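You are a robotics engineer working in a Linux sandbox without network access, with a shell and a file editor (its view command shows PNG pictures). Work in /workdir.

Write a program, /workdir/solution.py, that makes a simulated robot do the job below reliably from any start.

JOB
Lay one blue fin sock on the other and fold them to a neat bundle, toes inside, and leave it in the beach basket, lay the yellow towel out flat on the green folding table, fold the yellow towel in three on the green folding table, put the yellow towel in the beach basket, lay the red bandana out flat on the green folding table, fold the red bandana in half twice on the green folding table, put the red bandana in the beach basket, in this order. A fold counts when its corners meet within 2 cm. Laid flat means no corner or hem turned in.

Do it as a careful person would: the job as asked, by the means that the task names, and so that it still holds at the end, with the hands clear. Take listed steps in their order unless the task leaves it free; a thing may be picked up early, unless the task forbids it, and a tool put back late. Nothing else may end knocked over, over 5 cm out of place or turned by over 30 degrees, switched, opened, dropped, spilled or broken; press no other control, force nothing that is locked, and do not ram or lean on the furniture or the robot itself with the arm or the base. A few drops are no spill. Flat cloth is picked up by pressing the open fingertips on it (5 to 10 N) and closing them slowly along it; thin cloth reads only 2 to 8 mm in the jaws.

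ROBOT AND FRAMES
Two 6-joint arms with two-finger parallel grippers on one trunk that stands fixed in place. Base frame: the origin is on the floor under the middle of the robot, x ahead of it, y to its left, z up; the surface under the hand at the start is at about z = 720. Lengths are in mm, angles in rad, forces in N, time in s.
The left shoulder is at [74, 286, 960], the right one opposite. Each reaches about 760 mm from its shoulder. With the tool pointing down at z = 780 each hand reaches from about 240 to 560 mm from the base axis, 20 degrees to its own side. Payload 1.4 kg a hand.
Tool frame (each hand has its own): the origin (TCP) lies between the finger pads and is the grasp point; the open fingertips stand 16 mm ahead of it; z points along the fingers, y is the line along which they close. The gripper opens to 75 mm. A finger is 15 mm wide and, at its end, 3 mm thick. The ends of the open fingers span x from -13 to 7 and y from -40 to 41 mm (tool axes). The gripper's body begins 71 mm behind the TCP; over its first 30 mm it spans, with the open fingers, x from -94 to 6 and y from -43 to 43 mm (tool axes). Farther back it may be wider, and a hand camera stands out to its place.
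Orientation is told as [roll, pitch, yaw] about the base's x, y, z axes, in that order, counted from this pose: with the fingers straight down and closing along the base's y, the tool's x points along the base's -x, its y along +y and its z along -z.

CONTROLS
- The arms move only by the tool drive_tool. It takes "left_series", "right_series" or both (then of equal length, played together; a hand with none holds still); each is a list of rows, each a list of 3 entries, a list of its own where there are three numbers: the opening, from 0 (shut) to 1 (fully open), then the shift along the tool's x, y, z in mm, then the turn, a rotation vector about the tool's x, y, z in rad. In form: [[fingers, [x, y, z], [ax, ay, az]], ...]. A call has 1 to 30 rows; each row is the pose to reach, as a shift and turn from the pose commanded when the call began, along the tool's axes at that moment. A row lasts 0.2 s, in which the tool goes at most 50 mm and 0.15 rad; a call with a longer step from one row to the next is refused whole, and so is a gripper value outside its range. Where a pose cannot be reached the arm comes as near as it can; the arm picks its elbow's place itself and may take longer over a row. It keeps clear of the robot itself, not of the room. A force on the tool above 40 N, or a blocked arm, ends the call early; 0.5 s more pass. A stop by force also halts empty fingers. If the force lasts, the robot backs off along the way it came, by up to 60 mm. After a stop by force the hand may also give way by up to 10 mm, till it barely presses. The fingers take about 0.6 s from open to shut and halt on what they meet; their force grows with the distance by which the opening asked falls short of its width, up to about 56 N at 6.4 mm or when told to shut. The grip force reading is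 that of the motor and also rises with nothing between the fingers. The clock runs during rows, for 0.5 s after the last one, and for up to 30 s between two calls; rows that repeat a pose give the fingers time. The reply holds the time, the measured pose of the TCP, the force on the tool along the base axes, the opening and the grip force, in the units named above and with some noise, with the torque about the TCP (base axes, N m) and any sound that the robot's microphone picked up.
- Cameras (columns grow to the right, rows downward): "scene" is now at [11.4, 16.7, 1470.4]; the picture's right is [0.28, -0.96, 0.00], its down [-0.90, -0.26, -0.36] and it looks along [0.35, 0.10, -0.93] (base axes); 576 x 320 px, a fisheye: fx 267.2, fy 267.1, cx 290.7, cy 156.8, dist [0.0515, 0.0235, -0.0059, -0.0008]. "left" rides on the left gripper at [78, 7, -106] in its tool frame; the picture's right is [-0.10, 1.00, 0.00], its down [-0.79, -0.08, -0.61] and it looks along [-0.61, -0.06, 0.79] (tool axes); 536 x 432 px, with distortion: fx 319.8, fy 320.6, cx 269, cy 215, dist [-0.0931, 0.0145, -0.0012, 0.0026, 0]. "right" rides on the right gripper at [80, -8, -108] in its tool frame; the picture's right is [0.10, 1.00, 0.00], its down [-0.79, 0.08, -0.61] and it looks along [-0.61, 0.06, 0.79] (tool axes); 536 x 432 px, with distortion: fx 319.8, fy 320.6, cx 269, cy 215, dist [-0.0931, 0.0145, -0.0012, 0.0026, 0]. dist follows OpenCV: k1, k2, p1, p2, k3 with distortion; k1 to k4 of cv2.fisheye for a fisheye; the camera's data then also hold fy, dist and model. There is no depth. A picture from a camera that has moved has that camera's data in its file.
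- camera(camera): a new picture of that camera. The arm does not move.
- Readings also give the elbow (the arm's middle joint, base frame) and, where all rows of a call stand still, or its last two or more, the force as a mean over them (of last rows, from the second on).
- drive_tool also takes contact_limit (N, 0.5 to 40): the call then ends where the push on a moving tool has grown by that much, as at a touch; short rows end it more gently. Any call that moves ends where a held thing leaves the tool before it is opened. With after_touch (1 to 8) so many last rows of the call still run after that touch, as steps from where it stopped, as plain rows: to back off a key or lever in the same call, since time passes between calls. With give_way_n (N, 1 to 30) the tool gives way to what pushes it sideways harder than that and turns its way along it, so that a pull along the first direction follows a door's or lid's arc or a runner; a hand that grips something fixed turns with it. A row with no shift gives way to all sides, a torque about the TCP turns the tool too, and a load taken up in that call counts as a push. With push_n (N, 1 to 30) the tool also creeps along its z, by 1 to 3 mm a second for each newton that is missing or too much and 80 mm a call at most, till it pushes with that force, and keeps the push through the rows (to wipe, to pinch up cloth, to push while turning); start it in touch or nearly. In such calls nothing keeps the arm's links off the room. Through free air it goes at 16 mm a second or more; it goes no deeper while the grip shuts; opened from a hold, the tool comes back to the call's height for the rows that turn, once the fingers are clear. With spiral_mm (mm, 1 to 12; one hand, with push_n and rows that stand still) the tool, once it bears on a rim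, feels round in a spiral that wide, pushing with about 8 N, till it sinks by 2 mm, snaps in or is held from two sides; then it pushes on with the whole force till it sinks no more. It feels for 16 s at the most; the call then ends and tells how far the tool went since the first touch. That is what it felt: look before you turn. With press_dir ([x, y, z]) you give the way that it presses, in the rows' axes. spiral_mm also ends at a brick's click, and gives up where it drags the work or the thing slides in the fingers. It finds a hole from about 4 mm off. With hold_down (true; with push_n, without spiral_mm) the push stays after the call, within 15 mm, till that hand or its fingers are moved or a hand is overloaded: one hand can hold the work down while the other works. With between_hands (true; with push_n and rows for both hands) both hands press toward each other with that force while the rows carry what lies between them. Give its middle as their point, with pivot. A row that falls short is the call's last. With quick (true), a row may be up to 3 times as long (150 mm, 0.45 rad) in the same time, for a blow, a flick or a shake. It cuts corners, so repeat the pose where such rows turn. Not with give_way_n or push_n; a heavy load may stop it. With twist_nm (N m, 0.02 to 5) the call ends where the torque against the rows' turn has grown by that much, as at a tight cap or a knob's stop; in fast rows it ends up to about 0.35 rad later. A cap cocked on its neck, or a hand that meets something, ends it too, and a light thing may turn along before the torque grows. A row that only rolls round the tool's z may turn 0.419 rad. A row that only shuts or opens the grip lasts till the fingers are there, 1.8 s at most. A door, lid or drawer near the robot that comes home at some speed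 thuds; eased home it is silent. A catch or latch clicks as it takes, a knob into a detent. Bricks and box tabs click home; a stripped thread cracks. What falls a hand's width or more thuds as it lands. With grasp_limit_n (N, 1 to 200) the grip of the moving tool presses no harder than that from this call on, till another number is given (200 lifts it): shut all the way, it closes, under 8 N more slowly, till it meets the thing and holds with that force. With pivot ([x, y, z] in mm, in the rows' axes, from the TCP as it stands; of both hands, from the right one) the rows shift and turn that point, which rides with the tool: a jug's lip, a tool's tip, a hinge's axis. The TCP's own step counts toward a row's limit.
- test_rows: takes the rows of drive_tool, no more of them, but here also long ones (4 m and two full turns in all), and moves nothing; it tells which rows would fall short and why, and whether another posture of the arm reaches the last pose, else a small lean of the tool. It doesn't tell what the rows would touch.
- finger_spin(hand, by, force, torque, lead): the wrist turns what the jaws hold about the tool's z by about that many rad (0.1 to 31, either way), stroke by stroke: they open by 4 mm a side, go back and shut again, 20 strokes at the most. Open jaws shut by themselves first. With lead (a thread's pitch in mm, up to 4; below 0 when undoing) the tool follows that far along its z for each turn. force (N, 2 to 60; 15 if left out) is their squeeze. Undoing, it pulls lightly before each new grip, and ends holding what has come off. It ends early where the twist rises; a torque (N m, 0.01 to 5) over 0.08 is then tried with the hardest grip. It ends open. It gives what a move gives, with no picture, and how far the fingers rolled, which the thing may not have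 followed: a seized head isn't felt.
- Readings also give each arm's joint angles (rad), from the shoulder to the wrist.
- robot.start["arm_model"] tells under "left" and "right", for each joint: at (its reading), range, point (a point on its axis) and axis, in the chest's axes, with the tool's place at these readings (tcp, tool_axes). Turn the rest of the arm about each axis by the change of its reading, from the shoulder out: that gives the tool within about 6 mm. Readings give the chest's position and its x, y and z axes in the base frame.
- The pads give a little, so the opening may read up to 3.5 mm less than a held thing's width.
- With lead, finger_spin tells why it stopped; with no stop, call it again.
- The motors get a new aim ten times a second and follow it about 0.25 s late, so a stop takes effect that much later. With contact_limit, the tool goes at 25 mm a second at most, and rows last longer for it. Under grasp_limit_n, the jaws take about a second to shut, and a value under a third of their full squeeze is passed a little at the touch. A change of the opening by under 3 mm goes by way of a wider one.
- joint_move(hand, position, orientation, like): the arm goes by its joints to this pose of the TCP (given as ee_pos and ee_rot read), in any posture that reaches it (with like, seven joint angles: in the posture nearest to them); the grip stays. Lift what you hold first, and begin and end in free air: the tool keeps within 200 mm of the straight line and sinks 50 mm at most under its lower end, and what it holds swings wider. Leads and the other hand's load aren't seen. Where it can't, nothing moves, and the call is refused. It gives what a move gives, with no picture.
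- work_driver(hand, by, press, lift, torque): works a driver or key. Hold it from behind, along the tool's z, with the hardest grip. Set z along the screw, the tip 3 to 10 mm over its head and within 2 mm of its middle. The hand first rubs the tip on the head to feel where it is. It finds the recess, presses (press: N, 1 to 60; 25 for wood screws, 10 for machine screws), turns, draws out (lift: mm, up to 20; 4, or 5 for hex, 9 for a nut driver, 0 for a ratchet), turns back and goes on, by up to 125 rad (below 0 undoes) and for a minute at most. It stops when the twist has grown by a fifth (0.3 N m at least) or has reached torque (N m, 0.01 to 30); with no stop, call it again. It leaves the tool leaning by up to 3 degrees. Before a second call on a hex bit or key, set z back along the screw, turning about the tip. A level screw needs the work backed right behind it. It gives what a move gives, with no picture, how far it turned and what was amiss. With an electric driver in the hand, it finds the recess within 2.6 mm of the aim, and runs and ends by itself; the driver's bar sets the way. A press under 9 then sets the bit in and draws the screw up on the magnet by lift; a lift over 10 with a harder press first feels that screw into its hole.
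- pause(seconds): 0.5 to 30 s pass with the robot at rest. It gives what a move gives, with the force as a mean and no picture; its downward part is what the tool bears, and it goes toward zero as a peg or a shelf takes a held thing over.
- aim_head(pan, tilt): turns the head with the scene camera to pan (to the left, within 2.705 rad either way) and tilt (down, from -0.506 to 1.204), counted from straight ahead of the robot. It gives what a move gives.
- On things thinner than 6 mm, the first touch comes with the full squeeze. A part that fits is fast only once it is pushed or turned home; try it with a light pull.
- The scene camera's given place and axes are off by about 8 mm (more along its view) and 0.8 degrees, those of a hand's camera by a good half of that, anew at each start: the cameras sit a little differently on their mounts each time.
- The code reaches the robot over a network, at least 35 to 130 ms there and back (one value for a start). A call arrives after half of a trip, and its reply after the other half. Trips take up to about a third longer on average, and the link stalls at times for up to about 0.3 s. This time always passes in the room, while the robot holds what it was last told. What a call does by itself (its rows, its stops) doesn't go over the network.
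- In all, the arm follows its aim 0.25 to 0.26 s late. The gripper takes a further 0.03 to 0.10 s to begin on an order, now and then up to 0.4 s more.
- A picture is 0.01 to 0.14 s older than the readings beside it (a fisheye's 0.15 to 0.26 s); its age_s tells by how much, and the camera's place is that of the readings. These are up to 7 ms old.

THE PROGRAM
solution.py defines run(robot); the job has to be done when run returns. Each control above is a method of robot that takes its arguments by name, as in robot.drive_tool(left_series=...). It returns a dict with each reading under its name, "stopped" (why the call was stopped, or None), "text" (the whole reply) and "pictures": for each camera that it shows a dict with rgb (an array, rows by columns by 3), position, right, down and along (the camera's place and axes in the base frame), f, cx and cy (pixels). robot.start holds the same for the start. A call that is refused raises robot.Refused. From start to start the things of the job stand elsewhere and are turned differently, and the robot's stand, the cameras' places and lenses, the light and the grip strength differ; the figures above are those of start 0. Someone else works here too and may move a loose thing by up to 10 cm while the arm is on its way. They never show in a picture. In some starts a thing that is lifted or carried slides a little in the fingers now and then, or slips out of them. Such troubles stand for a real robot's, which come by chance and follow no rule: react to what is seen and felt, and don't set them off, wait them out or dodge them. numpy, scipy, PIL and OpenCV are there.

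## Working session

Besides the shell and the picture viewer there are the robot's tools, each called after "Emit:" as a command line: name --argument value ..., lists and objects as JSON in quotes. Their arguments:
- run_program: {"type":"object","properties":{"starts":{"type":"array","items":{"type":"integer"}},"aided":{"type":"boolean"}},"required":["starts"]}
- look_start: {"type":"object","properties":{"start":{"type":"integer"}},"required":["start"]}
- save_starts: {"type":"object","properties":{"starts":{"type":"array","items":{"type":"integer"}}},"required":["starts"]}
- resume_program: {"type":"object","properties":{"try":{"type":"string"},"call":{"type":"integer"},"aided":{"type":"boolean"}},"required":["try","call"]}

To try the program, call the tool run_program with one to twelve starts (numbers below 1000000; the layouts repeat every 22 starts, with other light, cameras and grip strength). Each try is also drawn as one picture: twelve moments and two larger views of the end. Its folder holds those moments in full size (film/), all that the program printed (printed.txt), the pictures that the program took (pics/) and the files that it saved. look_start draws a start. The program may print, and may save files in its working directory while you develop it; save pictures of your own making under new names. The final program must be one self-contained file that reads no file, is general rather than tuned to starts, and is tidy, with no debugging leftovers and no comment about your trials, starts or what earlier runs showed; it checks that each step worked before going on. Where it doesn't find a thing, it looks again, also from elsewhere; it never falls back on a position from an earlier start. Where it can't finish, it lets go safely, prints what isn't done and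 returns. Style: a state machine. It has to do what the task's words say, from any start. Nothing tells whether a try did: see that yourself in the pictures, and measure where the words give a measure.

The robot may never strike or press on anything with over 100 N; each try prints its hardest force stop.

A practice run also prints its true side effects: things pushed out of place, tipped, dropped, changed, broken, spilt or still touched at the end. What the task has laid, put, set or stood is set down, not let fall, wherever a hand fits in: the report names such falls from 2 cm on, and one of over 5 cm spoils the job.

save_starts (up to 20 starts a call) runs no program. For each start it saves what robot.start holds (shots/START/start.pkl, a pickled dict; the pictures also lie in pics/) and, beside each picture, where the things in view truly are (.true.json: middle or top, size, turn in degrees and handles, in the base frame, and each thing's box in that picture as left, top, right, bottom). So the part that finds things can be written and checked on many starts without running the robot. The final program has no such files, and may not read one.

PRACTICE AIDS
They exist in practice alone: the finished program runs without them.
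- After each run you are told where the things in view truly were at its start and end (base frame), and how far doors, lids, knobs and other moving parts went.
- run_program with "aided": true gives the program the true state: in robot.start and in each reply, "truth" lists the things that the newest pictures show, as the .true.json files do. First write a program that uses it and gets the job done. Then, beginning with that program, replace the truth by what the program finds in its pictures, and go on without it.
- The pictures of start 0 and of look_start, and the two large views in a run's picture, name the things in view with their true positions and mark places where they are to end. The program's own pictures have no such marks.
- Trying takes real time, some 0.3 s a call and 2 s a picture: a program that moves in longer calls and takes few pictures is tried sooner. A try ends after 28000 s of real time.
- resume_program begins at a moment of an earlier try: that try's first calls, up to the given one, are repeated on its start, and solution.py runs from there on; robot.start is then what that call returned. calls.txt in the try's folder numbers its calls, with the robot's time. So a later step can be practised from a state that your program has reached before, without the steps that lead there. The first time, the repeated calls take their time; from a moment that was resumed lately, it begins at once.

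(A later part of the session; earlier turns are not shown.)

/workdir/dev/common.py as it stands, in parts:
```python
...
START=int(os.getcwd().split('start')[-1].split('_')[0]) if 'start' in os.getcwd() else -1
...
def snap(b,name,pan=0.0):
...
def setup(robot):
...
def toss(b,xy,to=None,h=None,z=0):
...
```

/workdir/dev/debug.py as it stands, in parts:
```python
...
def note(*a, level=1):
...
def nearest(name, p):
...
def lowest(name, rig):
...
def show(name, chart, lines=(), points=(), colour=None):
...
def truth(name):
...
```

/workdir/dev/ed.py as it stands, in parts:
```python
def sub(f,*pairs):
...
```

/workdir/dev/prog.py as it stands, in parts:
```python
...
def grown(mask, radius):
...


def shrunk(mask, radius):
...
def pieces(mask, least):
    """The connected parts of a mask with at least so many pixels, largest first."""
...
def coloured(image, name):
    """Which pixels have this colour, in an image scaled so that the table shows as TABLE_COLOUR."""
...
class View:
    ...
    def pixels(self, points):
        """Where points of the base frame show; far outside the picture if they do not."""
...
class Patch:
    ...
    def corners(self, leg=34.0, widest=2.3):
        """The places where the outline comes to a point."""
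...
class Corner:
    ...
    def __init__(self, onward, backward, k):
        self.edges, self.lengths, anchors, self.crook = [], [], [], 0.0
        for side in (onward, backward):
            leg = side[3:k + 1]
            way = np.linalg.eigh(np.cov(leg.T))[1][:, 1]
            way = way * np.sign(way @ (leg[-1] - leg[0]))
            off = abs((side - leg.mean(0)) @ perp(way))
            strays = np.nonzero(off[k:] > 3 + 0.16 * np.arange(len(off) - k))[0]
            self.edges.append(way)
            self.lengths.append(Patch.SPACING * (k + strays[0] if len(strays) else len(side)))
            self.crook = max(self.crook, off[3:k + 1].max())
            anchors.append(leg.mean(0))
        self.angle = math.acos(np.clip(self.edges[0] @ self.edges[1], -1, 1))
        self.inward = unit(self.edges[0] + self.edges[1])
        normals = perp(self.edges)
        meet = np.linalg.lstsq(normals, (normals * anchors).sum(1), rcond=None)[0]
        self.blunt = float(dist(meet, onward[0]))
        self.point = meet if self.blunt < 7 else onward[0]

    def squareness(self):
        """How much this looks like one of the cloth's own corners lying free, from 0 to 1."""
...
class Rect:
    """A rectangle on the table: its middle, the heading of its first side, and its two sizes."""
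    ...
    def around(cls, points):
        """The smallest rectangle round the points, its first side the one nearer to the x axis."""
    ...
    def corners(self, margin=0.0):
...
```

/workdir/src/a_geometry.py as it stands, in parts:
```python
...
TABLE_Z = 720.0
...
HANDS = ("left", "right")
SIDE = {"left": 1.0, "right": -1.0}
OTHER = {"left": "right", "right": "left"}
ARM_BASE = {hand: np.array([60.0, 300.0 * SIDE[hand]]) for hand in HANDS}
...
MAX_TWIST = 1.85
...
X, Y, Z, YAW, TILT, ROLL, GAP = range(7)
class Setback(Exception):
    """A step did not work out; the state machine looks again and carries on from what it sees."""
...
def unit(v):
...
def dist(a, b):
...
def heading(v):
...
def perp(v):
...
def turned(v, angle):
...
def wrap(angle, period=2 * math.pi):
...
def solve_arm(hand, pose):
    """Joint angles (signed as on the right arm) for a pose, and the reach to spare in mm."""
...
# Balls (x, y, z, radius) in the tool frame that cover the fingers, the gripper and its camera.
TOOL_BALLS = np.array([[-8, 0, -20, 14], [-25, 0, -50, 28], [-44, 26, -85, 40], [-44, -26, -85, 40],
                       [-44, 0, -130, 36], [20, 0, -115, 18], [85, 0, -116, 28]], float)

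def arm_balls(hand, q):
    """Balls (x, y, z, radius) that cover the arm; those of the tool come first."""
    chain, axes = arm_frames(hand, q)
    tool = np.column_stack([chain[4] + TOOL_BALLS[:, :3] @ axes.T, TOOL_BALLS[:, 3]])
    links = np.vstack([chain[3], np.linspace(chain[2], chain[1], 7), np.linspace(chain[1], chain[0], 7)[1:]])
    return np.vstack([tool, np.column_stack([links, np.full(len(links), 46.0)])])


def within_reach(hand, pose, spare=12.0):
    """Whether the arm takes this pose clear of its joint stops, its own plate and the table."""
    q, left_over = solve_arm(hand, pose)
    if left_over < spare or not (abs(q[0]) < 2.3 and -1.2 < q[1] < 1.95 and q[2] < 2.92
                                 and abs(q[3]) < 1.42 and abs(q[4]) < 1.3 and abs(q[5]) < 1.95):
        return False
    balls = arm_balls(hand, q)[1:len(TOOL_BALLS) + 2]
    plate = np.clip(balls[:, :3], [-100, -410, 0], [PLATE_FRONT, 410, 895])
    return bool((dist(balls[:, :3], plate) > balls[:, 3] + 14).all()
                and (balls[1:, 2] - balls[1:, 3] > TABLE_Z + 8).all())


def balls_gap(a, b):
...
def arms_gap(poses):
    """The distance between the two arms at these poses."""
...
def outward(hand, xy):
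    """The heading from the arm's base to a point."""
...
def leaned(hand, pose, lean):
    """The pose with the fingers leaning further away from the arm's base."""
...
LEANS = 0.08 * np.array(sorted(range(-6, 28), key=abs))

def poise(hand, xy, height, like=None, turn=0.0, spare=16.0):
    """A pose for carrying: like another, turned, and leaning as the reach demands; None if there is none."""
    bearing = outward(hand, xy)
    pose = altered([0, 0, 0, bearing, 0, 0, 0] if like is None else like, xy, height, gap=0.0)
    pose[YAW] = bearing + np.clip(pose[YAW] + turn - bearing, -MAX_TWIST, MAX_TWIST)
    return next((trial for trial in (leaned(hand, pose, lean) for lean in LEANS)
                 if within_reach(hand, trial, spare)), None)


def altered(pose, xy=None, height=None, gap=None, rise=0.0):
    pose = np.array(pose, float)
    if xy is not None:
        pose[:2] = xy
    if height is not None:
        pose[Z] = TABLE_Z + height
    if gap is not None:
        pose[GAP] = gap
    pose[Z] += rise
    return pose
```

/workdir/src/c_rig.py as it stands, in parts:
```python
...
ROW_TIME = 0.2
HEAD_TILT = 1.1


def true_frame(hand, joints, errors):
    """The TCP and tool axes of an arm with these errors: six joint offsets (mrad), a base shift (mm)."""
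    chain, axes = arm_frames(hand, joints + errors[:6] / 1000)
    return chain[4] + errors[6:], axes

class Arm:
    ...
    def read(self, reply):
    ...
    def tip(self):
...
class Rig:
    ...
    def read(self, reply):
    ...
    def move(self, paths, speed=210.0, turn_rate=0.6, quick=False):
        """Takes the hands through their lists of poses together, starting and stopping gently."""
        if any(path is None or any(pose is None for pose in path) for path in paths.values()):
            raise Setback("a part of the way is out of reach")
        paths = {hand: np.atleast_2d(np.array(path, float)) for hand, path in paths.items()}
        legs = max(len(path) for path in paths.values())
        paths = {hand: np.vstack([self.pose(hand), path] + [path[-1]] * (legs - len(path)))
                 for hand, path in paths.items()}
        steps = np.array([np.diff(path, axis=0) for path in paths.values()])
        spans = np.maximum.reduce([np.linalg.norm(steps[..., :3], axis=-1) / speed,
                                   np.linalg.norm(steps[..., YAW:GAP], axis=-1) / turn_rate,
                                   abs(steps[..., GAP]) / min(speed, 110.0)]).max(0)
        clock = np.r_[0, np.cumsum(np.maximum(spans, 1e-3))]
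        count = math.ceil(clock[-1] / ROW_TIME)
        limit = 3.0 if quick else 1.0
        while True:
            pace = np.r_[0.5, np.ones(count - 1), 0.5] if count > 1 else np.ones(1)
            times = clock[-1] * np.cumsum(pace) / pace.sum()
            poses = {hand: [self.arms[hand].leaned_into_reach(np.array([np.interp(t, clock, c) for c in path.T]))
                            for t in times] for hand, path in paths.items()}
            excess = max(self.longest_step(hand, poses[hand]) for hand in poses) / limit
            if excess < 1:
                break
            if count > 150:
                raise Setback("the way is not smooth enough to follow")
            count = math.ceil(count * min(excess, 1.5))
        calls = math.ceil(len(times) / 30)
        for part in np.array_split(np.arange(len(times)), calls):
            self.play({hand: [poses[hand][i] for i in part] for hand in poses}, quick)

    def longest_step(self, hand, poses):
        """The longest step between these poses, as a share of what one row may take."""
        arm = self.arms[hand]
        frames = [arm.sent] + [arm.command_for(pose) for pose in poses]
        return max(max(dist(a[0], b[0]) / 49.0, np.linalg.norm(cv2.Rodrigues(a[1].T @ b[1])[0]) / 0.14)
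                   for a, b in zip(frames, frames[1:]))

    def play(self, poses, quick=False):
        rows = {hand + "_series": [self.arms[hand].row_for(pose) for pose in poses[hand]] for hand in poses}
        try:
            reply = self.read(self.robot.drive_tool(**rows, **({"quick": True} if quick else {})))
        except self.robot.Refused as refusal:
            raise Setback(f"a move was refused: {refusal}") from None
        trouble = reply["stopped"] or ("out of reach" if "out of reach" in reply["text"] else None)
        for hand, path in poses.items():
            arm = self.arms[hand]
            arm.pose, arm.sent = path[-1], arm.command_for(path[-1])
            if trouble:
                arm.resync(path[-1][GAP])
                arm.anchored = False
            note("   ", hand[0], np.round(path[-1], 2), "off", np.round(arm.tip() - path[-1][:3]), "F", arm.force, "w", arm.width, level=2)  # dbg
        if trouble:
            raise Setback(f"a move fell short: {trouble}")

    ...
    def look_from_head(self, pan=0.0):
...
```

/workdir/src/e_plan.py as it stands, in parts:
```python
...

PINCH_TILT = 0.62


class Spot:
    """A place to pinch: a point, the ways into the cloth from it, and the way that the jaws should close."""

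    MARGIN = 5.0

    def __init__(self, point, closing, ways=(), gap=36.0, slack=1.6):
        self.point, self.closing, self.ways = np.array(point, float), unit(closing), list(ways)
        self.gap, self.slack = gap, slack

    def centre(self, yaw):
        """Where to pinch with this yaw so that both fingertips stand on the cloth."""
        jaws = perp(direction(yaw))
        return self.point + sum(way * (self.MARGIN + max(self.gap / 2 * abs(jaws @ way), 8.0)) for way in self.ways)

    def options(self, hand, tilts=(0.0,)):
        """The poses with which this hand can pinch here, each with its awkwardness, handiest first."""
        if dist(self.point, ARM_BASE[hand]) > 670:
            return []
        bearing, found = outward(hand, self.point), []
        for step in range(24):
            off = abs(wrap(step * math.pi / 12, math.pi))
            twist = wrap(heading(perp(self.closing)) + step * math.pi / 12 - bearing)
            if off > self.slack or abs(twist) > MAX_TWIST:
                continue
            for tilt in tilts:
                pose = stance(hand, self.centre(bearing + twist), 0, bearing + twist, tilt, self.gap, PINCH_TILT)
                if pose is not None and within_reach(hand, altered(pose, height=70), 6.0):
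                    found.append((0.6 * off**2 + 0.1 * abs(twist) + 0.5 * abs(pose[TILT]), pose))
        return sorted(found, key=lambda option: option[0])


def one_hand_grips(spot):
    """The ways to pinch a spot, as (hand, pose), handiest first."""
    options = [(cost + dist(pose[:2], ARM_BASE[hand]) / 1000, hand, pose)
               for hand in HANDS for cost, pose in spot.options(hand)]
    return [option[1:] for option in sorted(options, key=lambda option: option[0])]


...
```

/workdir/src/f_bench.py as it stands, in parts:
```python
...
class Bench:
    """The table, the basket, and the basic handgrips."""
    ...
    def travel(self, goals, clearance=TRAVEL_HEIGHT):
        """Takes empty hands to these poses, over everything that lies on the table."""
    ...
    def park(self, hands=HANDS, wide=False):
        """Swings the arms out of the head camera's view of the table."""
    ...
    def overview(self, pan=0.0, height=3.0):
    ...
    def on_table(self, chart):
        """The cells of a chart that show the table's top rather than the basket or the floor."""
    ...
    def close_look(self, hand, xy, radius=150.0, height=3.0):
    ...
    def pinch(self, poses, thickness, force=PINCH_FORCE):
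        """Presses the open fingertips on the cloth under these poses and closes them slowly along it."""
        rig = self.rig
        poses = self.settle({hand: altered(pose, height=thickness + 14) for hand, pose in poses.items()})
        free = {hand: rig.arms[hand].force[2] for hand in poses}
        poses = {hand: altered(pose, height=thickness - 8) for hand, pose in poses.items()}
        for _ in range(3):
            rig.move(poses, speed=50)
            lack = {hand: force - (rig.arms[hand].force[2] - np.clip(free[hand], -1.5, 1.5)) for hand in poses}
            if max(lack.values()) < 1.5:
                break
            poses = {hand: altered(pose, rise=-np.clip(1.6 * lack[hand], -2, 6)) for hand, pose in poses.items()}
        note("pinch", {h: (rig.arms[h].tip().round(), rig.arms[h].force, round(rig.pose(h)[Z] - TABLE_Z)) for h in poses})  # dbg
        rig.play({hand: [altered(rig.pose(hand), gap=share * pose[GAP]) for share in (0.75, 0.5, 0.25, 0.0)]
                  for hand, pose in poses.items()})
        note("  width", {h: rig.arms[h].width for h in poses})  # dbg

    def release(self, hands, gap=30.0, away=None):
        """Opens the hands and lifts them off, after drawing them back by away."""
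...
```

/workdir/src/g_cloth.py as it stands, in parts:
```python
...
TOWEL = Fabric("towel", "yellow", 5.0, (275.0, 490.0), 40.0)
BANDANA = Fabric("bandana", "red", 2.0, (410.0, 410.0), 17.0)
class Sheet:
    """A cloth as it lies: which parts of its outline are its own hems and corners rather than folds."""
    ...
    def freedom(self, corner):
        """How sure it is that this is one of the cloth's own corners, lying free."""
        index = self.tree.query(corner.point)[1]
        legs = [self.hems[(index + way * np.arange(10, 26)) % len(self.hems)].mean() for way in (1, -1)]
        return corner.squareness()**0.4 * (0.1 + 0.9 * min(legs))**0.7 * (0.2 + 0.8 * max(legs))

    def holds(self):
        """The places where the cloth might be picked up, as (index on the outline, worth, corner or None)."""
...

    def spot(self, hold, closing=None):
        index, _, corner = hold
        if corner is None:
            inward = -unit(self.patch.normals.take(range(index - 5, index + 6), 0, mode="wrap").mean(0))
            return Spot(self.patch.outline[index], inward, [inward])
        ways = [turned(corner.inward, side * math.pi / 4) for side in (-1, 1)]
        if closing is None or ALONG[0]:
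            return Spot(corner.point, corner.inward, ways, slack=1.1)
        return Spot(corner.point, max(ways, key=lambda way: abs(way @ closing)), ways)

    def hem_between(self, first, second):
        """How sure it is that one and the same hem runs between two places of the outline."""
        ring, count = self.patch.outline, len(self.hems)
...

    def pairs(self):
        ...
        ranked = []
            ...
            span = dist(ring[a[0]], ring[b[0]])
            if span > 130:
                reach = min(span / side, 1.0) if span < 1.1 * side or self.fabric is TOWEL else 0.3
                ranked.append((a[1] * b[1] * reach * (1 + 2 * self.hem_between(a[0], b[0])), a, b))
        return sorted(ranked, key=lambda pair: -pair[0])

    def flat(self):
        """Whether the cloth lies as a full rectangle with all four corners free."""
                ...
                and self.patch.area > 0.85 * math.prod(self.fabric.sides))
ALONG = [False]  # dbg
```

```bash
cd /workdir && cat > tmp/e.py <<'E'
import sys; sys.path.insert(0,'dev')
from ed import sub
s=open('src/a_geometry.py').read()
a=s.index('TOOL_BALLS ='); b=s.index('def arm_balls')
s=s[:a]+'''TOOL_BALLS = np.array([[-8, 0, -20, 14], [-25, 0, -50, 28], [-82, 36, -88, 32], [-82, -36, -88, 32], [-20, 38, -80, 29],
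                       [-20, -38, -80, 29], [-44, 0, -130, 34], [25, 0, -115, 14], [85, 0, -112, 26]], float)


'''+s[b:]
a=s.index('def poise'); b=s.index('def altered')
s=s[:a]+'''def poise(hand, xy, height, yaw=None, lean=(0.0, 0.0), spare=16.0):
    """A pose for carrying, as near to this yaw and lean (base axes) as the arm allows; None if there is none."""
    bearing = outward(hand, xy)
    yaw = bearing if yaw is None else np.clip(yaw, bearing - MAX_TWIST, bearing + MAX_TWIST)
    pose = np.array([xy[0], xy[1], TABLE_Z + height, yaw, *turned(lean, -yaw), 0.0])
    return next((trial for trial in (leaned(hand, pose, more) for more in LEANS)
                 if within_reach(hand, trial, spare)), None)


def lean_of(pose):
    return turned(pose[TILT:GAP], pose[YAW])


'''+s[b:]
s=s.replace('balls[:, 3] + 14','balls[:, 3] + 13')
open('src/a_geometry.py','w').write(s)

s=open('src/e_plan.py').read()
a=s.index('def one_hand_grips')
s=s[:a]+'''class Grip:
    """How a hand is to pinch a spot, and by how much it is to turn before it lets go again."""

    def __init__(self, hand, spot, pose, cost, turn=0.0):
        self.hand, self.spot, self.pose, self.cost, self.turn = hand, spot, pose, cost, turn
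        self.balls = arm_balls(hand, solve_arm(hand, pose)[0])


def one_hand_grip(spot, hands=HANDS):
    """The handiest way to pinch a spot; None if it is out of reach."""
    grips = [Grip(hand, spot, pose, cost + dist(pose[:2], ARM_BASE[hand]) / 1000)
             for hand in hands for cost, pose in spot.options(hand)]
    return min(grips, key=lambda grip: grip.cost, default=None)


def two_hand_grips(first, second, finish):
    """The ways to pinch two spots at once, handiest first, each as {hand: Grip}.

    finish(left spot, right spot) tells where each hand is to let go and by how much it turns till then.
    """
    ranked = []
    for spots in ((first, second), (second, first)):
        sides = []
        for hand, spot, (end, turn) in zip(HANDS, spots, finish(*spots)):
            sides.append([Grip(hand, spot, pose, cost + 0.1 * abs(turn) + max(0.0, dist(end, ARM_BASE[hand]) - 520) / 200
                               + max(0.0, abs(pose[YAW] + turn - outward(hand, end)) - MAX_TWIST), turn)
                          for cost, pose in spot.options(hand, (0.0, 0.4, -0.3))])
        if sides:
            ranked += itertools.product(*sides)
    for left, right in sorted(ranked, key=lambda pair: pair[0].cost + pair[1].cost):
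        if balls_gap(left.balls, right.balls) > ARMS_APART:
            yield {"left": left, "right": right}


def clear_pair(wishes, before):
    """Poses as near to the wishes {hand: (xy, height, yaw, lean)} as the two arms allow, coming from before."""
    poses = {hand: poise(hand, *wishes[hand]) for hand in HANDS}
    if all(pose is not None for pose in poses.values()) and passable(before, poses):
        return poses
    sides = []
    for hand in HANDS:
        xy, height, yaw, lean = wishes[hand]
        inward = unit(wishes[OTHER[hand]][0] - xy)
        trials = [poise(hand, xy, height, yaw + twist, lean + more * inward)
                  for twist in np.arange(-1.2, 1.3, 0.3) for more in (0.0, 0.25, 0.5)]
        sides.append([((pose[YAW] - yaw)**2 + dist(lean_of(pose), lean)**2
                       + dist(pose[YAW:GAP], before[hand][YAW:GAP])**2, pose) for pose in trials if pose is not None])
    for left, right in sorted(itertools.product(*sides), key=lambda pair: pair[0][0] + pair[1][0]):
        poses = {"left": left[1], "right": right[1]}
        if passable(before, poses):
            return poses
    raise Setback("the two hands cannot go this way together")


def passable(before, after):
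    """Whether the arms keep clear of each other from one pair of poses to the next."""
    return (arms_gap(after) > ARMS_APART
            and arms_gap({hand: (before[hand] + after[hand]) / 2 for hand in HANDS}) > ARMS_APART - 6)


def clear_path(steps, start):
    """The paths {hand: poses} on which both hands follow a list of wishes."""
    pairs = list(itertools.accumulate(steps, lambda before, wishes: clear_pair(wishes, before), initial=start))[1:]
    return {hand: [pair[hand] for pair in pairs] for hand in HANDS}
'''
a=s.index('class Spot'); b=s.index('    def options')
s=s[:a]+'''class Spot:
    """A place to pinch: a point of the cloth's outline, the way into the cloth, and how deep the pinch goes."""

    def __init__(self, point, inward, depth, gap, slack=0.3, pointed=False):
        self.point, self.inward, self.depth = np.array(point, float), unit(inward), depth
        self.gap, self.slack, self.pointed = gap, slack, pointed

    def centre(self):
        return self.point + self.depth * self.inward

'''+s[b:]
s=s.replace('self.closing','self.inward').replace('self.centre(bearing + twist)','self.centre()').replace('0.6 * off**2','2.0 * off**2').replace('PINCH_TILT = 0.62\n','PINCH_TILT = 0.62\nARMS_APART = 12.0\n')
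open('src/e_plan.py','w').write(s)

s=open('src/g_cloth.py').read()
a=s.index('    def spot('); b=s.index('    def hem_between')
s=s[:a]+'''    def spot(self, hold):
        index, _, corner = hold
        if corner is not None:
            return Spot(corner.point, corner.inward, 24.0, 40.0, slack=0.55, pointed=True)
        inward = -self.patch.normals.take(range(index - 5, index + 6), 0, mode="wrap").mean(0)
        return Spot(self.patch.outline[index], inward, 21.0, 56.0, slack=0.55)

'''+s[b:]
s=s.replace('ALONG = [False]  # dbg\n','')
s=s.replace('''                reach = min(span / side, 1.0) if span < 1.1 * side or self.fabric is TOWEL else 0.3
''','''                reach = min(span / side, 1.0) if span < 1.1 * side or self.fabric is TOWEL else 0.3
                if a[2] and b[2] and abs(span / min(self.fabric.sides) - 1) < 0.06:
                    reach = 1.0
''').replace('span > 130','span > 150').replace('return corner.squareness()**0.4 * (0.1 + 0.9 * min(legs))**0.7 * (0.2 + 0.8 * max(legs))','return float(corner.squareness()**0.4 * (0.1 + 0.9 * min(legs))**0.7 * (0.2 + 0.8 * max(legs)))')
open('src/g_cloth.py','w').write(s)

s=open('src/c_rig.py').read()
a=s.index('        calls = math.ceil'); b=s.index('    def longest_step')
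s=s[:a]+'''        for part in np.array_split(np.arange(len(times)), math.ceil(len(times) / 30)):
            try:
                self.play({hand: [poses[hand][i] for i in part] for hand in poses}, quick)
            except Slid:
                lags = sum(dist(np.array(poses[hand])[part, :3], self.pose(hand)[:3]) for hand in poses)
                rest = {hand: poses[hand][part[lags.argmin()]:] for hand in poses}
                return self.move(rest, speed, turn_rate, quick)

'''+s[b:]
s=s.replace('''        if trouble:
            raise Setback(f"a move fell short: {trouble}")
''','''        if trouble and "left the tool" in trouble and all(self.arms[hand].width > EMPTY for hand in poses):
            raise Slid("the cloth slid in the fingers")
        if trouble:
            raise Setback(f"a move fell short: {trouble}")
''').replace('HEAD_TILT = 1.1\n','''HEAD_TILT = 1.1
EMPTY = 0.35


class Slid(Setback):
    """A move was stopped because some cloth left the fingers, though they still hold some."""
''')
open('src/c_rig.py','w').write(s)
sub('src/f_bench.py','''        rig.play({hand: [altered(rig.pose(hand), gap=share * pose[GAP]) for share in (0.75, 0.5, 0.25, 0.0)]
                  for hand, pose in poses.items()})
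''','''        try:
            rig.play({hand: [altered(rig.pose(hand), gap=share * pose[GAP]) for share in (0.7, 0.4, 0.15, 0.0)]
                      for hand, pose in poses.items()})
        except Setback:
            rig.play({hand: [altered(rig.pose(hand), gap=0.0)] for hand in poses})
''')
E
python3 tmp/e.py; cat > src/i_spread.py <<'E'
# ---------------------------------------------------------------- towel and bandana: handling

HANG_HEIGHT = 620.0
TOWARD_ROBOT = np.array([-1.0, 0.0])


def trailing(length, run):
    """(way gone, height) of a hand that lays a hanging cloth so that its end trails behind and does not tuck under."""
    lead = min(150.0, 0.35 * run)
    return [(0.0, length + 20), (0.3 * lead, length - 15), (lead, length - 0.5 * lead),
            ((lead + run) / 2, 0.42 * (length - 0.5 * lead)), (run - 25, 22.0), (run, 6.0)]


class Handler:
    """Lays out and folds one cloth."""

    def __init__(self, bench, fabric):
        self.bench, self.rig, self.fabric = bench, bench.rig, fabric

    def look(self):
        bench = self.bench
        bench.park()
        chart = bench.overview()
        patches = chart.patches(self.fabric.colour, 3000, bench.on_table(chart))
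        if not patches:
            raise Setback(f"the {self.fabric.name} is not in view")
        sheet = Sheet(patches[0], self.fabric)
        show(self.fabric.name, chart, [], [sheet.patch.outline[sheet.hems > 0.5][::4] + 8 * sheet.patch.normals[sheet.hems > 0.5][::4], [c.point for c, f in sheet.corners if f > 0.5]], self.fabric.colour)  # dbg
        return sheet

    def closer(self, hand, spot):
        """The spot as the hand's own camera sees it."""
        chart = self.bench.close_look(hand, spot.point)
        patches = chart.patches(self.fabric.colour, 600)
        seen = [corner.point for patch in patches for corner in patch.corners()
                if spot.pointed and corner.inward @ spot.inward > 0.7 and dist(corner.point, spot.point) < 25]
        seen = seen or [point for patch in patches for point in patch.outline[patch.real]]
        if not seen or dist(seen, spot.point).min() > 30:
            raise Setback(f"the {self.fabric.name} is not where it was seen")
        note("closer", hand, spot.point, seen[dist(seen, spot.point).argmin()] - spot.point, level=2)  # dbg
        spot = copy.copy(spot)
        spot.point = seen[dist(seen, spot.point).argmin()]
        show("close", chart, [], [spot.point], self.fabric.colour)  # dbg
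        return spot

    def take(self, grips, lift=60.0):
        """Pinches the spots and lifts them a little."""
        bench, rig = self.bench, self.rig
        bench.travel({hand: altered(grip.pose, height=75, gap=70) for hand, grip in grips.items()})
        poses = {hand: altered(grip.pose, self.closer(hand, grip.spot).centre()) for hand, grip in grips.items()}
        empty = list(grips)
        for wider in (0.0, 16.0):
            bench.pinch({hand: altered(poses[hand], poses[hand][:2] + 0.2 * wider * grips[hand].spot.inward,
                                       gap=poses[hand][GAP] + wider) for hand in empty}, self.fabric.thickness)
            note("PINCH", self.fabric.name, wider, [(grips[h].spot.pointed, round(wrap(heading(perp(grips[h].spot.inward)) - poses[h][YAW], math.pi), 2), round(poses[h][TILT], 2), rig.arms[h].width, nearest(self.fabric.colour, rig.arms[h].tip())) for h in empty])  # dbg
            empty = [hand for hand in empty if rig.arms[hand].width < EMPTY]
            if not empty:
                break
        else:
            raise Setback(f"the pinch missed the {self.fabric.name}")
        if lift:
            rig.move({hand: altered(pose, height=lift, gap=0) for hand, pose in poses.items()}, speed=110)
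            self.check_held(grips)

    def check_held(self, hands):
        if min(self.rig.arms[hand].width for hand in hands) < EMPTY:
            raise Setback(f"the {self.fabric.name} slipped out of the fingers")

    def both(self, steps, **pace):
        """Takes both hands through a list of wishes."""
        self.rig.move(clear_path(steps, {hand: self.rig.pose(hand) for hand in HANDS}), **pace)

    # -- laying out

    def hanging_length(self, hands):
        """How far the cloth reaches down from the hands."""
        x, y, z = np.mean([self.rig.arms[hand].tip() for hand in hands], axis=0)
        view = self.rig.look_from_head()
        ys, zs = np.meshgrid(y + np.arange(-260, 260, 4.0), np.arange(z, TABLE_Z, -4.0))
        where = view.pixels(np.stack([np.full_like(ys, x), ys, zs], -1)).astype(np.float32)
        cloth = shrunk(coloured(cv2.remap(view.image, where, None, cv2.INTER_LINEAR), self.fabric.colour), 1)
        parts = pieces(grown(cloth, 4), 300)
        if not parts:
            raise Setback(f"the {self.fabric.name} does not hang from the hands")
        return z - zs[parts[0] & cloth].min() + 4

    def trail(self, grip):
        """Hangs the cloth from one hand and draws it out across the middle of the table."""
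        rig, hand, middle = self.rig, grip.hand, self.bench.middle
        self.take({hand: grip})
        held = rig.pose(hand)
        rig.move({hand: [poise(hand, [max(held[X], 300), held[Y]], 260, held[YAW]),
                         poise(hand, (480, middle), HANG_HEIGHT)]})
        length = self.hanging_length([hand])
        start, end = np.array([500, middle - 210 * SIDE[hand]]), np.array([330, middle + 250 * SIDE[hand]])
        note("length", length, lowest(self.fabric.colour, rig), level=2)  # dbg
        path = [poise(hand, start + along * unit(end - start), height)
                for along, height in trailing(length, dist(start, end))]
        rig.move({hand: path[0]})
        rig.move({hand: path[1:]}, speed=170)
        self.bench.release([hand])

    def laying_end(self, way, length):
        """Where the hands end when they lay a cloth of this length going this way."""
        if way[0] < -0.5:
            return np.array([np.clip(540 - length, self.bench.near + 32, 285), self.bench.middle])
        return np.array([400.0, self.bench.middle + way[1] * min(length / 2, 230)])

    def laying_way(self, left, right):
        """The way to draw the cloth: toward the robot, but sideways for a towel held by a short side."""
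        line = left.point - right.point
        if self.fabric is TOWEL and left.pointed and right.pointed and abs(dist(line, 0) / TOWEL.sides[0] - 1) < 0.15:
            return np.array([0.0, math.copysign(1.0, line[0])])
        return TOWARD_ROBOT

    def laying_finish(self, left, right):
        way = self.laying_way(left, right)
        swing = wrap(heading(-perp(way)) - heading(left.point - right.point))
        if abs(swing) > 1.8:
            return []
        finish = []
        for hand, spot in zip(HANDS, (left, right)):
            out = -SIDE[hand] * perp(way)
            end = self.laying_end(way, 450) + out * dist(left.point, right.point) / 2
            finish.append((end, swing + wrap(heading(-way - spot.pointed * out) - heading(spot.inward) - swing)))
        return finish

    def spread(self, grips):
        """Hangs the cloth taut between both hands and trails it onto the table."""
        rig, bench = self.rig, self.bench
        way = self.laying_way(*(grips[hand].spot for hand in HANDS))

        def abreast(centre, height, span):
            return {hand: (centre - SIDE[hand] * perp(way) * span / 2, height, grip.pose[YAW] + grip.turn, np.zeros(2))
                    for hand, grip in grips.items()}

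        left, right = (grips[hand].pose[:2] for hand in HANDS)
        centre, span, swing = (left + right) / 2, dist(left, right), wrap(heading(-perp(way)) - heading(left - right))
        aloft = np.array([470.0, bench.middle])
        hoist = [{hand: (centre + share * (aloft - centre) + turned(grip.pose[:2] - centre, share * swing) * (1 - 25 / span),
                         height, grip.pose[YAW] + share * grip.turn, (1 - share) * lean_of(grip.pose))
                  for hand, grip in grips.items()}
                 for share, height in ((0.0, 130), (0.25, 270), (0.5, 370), (0.75, 460), (1.0, 530))]
        path = clear_path(hoist, {hand: grip.pose for hand, grip in grips.items()})
        self.take(grips)
        rig.move(path, turn_rate=0.7)
        for asked in np.arange(span, 1.15 * math.hypot(*self.fabric.sides), 20):
            self.both([abreast(aloft, 530, asked)])
            self.check_held(HANDS)
            span = dist(*(arm.tip() for arm in rig.arms.values()))
            if asked - span > 13:
                break
        length = self.hanging_length(HANDS)
        note("taut", asked, span, [(rig.arms[h].width, nearest(self.fabric.colour, rig.arms[h].tip())) for h in HANDS], "length", length, way)  # dbg
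        end, run = self.laying_end(way, length), min(length + 80, 490)
        steps = [abreast(end - (run - along) * way, height, span - 3) for along, height in trailing(length, run)]
        self.both(steps[:1])
        self.both(steps[1:], speed=170)
        note("laid", [rig.pose(h)[[0, 1, 3, 4, 5]] for h in HANDS], [round(g.pose[YAW] + g.turn, 2) for g in grips.values()], level=2)  # dbg
        bench.release(HANDS)

    def improve(self, sheet):
        """Picks the cloth up by its most promising holds and lays it out anew."""
        for promise, a, b in sheet.pairs()[:40]:
            if promise < 0.1:
                break
            for grips in two_hand_grips(sheet.spot(a), sheet.spot(b), self.laying_finish):
                note("pair", promise, a[1], b[1], [np.r_[g.pose[:2].round(), g.pose[3:5], g.turn] for g in grips.values()])  # dbg
                return self.spread(grips)
        for hold in sorted(sheet.holds(), key=lambda hold: -hold[1] - 0.2 * (hold[2] is not None)):
            grip = one_hand_grip(sheet.spot(hold))
            if grip:
                note("single", hold[1], grip.hand, grip.pose[[0, 1, 3, 4]])  # dbg
                return self.trail(grip)
        raise Setback(f"the {self.fabric.name} lies out of reach")

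    # -- folding

    def plan_fold(self, spots, targets):
        """Grips and a path that turn two corners over onto their targets."""
        across = unit(spots[1].point - spots[0].point)
        ends = {}
        for spot, target, toward in zip(spots, targets, (across, -across)):
            turn = 2 * wrap(heading(toward) - heading(spot.inward))
            ends[spot] = target + spot.depth * turned(spot.inward, turn), turn
        for grips in itertools.islice(two_hand_grips(*spots, lambda *pair: [ends[spot] for spot in pair]), 12):
            steps = []
            for share, rise in ((0.06, 0.07), (0.22, 0.21), (0.38, 0.35), (0.5, 0.39), (0.62, 0.35), (0.78, 0.2), (0.92, 0.07), (1.0, 0.0)):
                wishes = {}
                for hand, grip in grips.items():
                    stroke = ends[grip.spot][0] - grip.pose[:2]
                    wishes[hand] = (grip.pose[:2] + share * stroke, 4 + 2 * self.fabric.thickness + rise * dist(stroke, 0),
                                    grip.pose[YAW] + share * grip.turn, (1 - share) * lean_of(grip.pose))
                steps.append(wishes)
            try:
                return grips, clear_path(steps, {hand: grip.pose for hand, grip in grips.items()})
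            except Setback:
                continue
        return None

    def fold(self, choices):
        """Makes the handiest of these folds, each given as (two spots, their two targets)."""
        plans = [plan for plan in (self.plan_fold(*choice) for choice in choices) if plan]
        if not plans:
            raise Setback(f"the {self.fabric.name} lies awkwardly for folding")
        grips, path = min(plans, key=lambda plan: sum(grip.cost for grip in plan[0].values()))
        note("fold", [np.r_[g.pose[:2].round(), g.pose[3:5], g.turn] for g in grips.values()], [path[h][-1][[0, 1, 3, 4, 5]] for h in HANDS])  # dbg
        self.take(grips, lift=0.0)
        self.rig.move(path, speed=130)
        note("arrived", [(self.rig.arms[h].tip() - path[h][-1][:3]).round() for h in HANDS], [self.rig.arms[h].width for h in HANDS])  # dbg
        self.check_held(HANDS)
        self.bench.release(HANDS)
E
cat > dev/exp3.py <<'E'
def letgo(b):
    rig=b.rig
    hs=[h for h in HANDS if rig.pose(h)[GAP]<1]
    if hs:
        if max(rig.pose(h)[2] for h in hs)>760: rig.move({h:poise(h,[np.clip(rig.pose(h)[0]-0.4*(rig.pose(h)[2]-720),260,520),rig.pose(h)[1]],25,rig.pose(h)[3]) for h in hs})
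        b.release(hs)
def quad(s):
    return [min((c for c,f in s.corners),key=lambda c:dist(c.point,p)) for p in Rect.around(s.patch.outline).corners()]
def choice(Q,i,j,share,depth=24.,gap=40.):
    o={0:1,1:0,2:3,3:2} if {i,j} in({0,3},{1,2}) else {0:3,3:0,1:2,2:1}
    return [Spot(Q[k].point,Q[k].inward,depth,gap,0.3,True) for k in (i,j)],[Q[k].point+share*(Q[o[k]].point-Q[k].point) for k in(i,j)]
def report(sp,tag):
    fab=sp.fabric; s=sp.look(); C=corners(fab.colour); R=Rect.around(s.patch.outline)
    note(tag,'open',debug.truth(fab.colour)[0]['lies_open'],'flat',s.flat(),[round(f,2) for c,f in s.corners],dist(C,np.roll(C,1,0)).round(),R.size.round(),s.patch.area/R.size.prod(),*([C] if s.flat() or 'FOLD' in tag else []))
    return s
def experiment(robot):
    b=setup(robot); rig=b.rig; snap(b,'s')
    fab=TOWEL if START in(11,10,12,18) else BANDANA
    for t in debug.truth('blue'): toss(b,np.array(t['centre'][:2])-[0,15])
    if fab is BANDANA: toss(b,np.array(debug.truth('yellow')[0]['centre'][:2]),np.array([280,b.table.corners()[2][1]-90]),'left',10)
    else: toss(b,0.5*(np.array(debug.truth('red')[0]['centre'][:2])+corners('red')[1,:2])-[20,0],np.array([620,b.table.corners()[2][1]-110]),'left',5)
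    sp=Handler(b,fab)
    for it in range(9):
        try:
            s=report(sp,'LOOK')
            if s.flat() or it==8: break
            sp.improve(s)
        except Setback as e:
            note('SETBACK',e); letgo(b)
    if not s.flat(): return
    Q=quad(s)
    if fab is TOWEL:
        sp.fold([choice(Q,2,3,2/3-0.02)]); Q=quad(report(sp,'FOLD1')); sp.fold([choice(Q,0,1,0.99)]); report(sp,'FOLD2')
    else:
        sp.fold([choice(Q,1,2,1)]); Q=quad(report(sp,'FOLD1')); sp.fold([choice(Q,0,1,1,24,50),choice(Q,2,3,1,24,50)]); report(sp,'FOLD2')
E
python3 dev/build.py dev/exp3.py; cat > tmp/t1.py <<'E'
import sys; sys.path.insert(0,'/workdir/dev')
from off import *
import time
class K: pass
def Q(x0,x1,y0,y1):
    o=[]
    for p in ((x0,y0),(x1,y0),(x1,y1),(x0,y1)):
        k=K(); k.point=np.array(p,float); k.inward=unit(np.sign(np.array([x0+x1,y0+y1])/2-p)); o.append(k)
    return o
exec(open('dev/exp3.py').read())
b=Bench(None); H=Handler(b,BANDANA)
for q,i,j,sh in ((Q(215,625,-205,205),1,2,1),(Q(225,635,-135,275),1,2,1),(Q(215,420,-205,205),2,3,1),(Q(215,420,-135,275),2,3,1),(Q(215,420,-135,275),0,1,1),(Q(262,537,-245,245),2,3,.66),(Q(262,537,-175,315),2,3,.66),(Q(262,537,-245,82),0,1,1)):
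    t=time.time(); p=H.plan_fold(*choice(q,i,j,sh)); print(round(time.time()-t,2),p and [(g.pose[[0,1,3,4]],p[1][h][3][3:6],p[1][h][-1][3:6]) for h,g in p[0].items()])
E
python3 tmp/t1.py | dev/lg
```

```text
0.01 [[608.03 188.03 -0.79 0.4 ] [0  0.14 -0.14] [0.79 -0.03 0.16] [608.03 -188.03 0.79 0.4 ] [-0  0.14 0.14] [-0.79 -0.03 -0.16]]
0.01 [[618.03 258.03 -0.79 0.4 ] [-0  0.14 -0.14] [0.79 -0.04 0.07] [618.03 -118.03 0.79 0.5 ] [0  0.18 0.18] [-0.79 -0  -0.08]]
0.02 None
0.01 None
2.31 None
0.16 [[520.03 228.03 -0.79 0.4 ] [-1.57 0.21 0.04] [-2.36 0.12 0.3 ] [278.97 228.03 1.05 0.4 ] [1.83 0.14 -0.14] [2.32 -0.01 0.08]]
0.01 None
0.16 [[278.97 -228.03 -1.05 0.4 ] [-1.83 0.14 0.14] [-2.32 -0.01 -0.08] [520.03 -228.03 0.79 0.4 ] [1.57 0.21 -0.04] [2.36 0.12 -0.3 ]]
```

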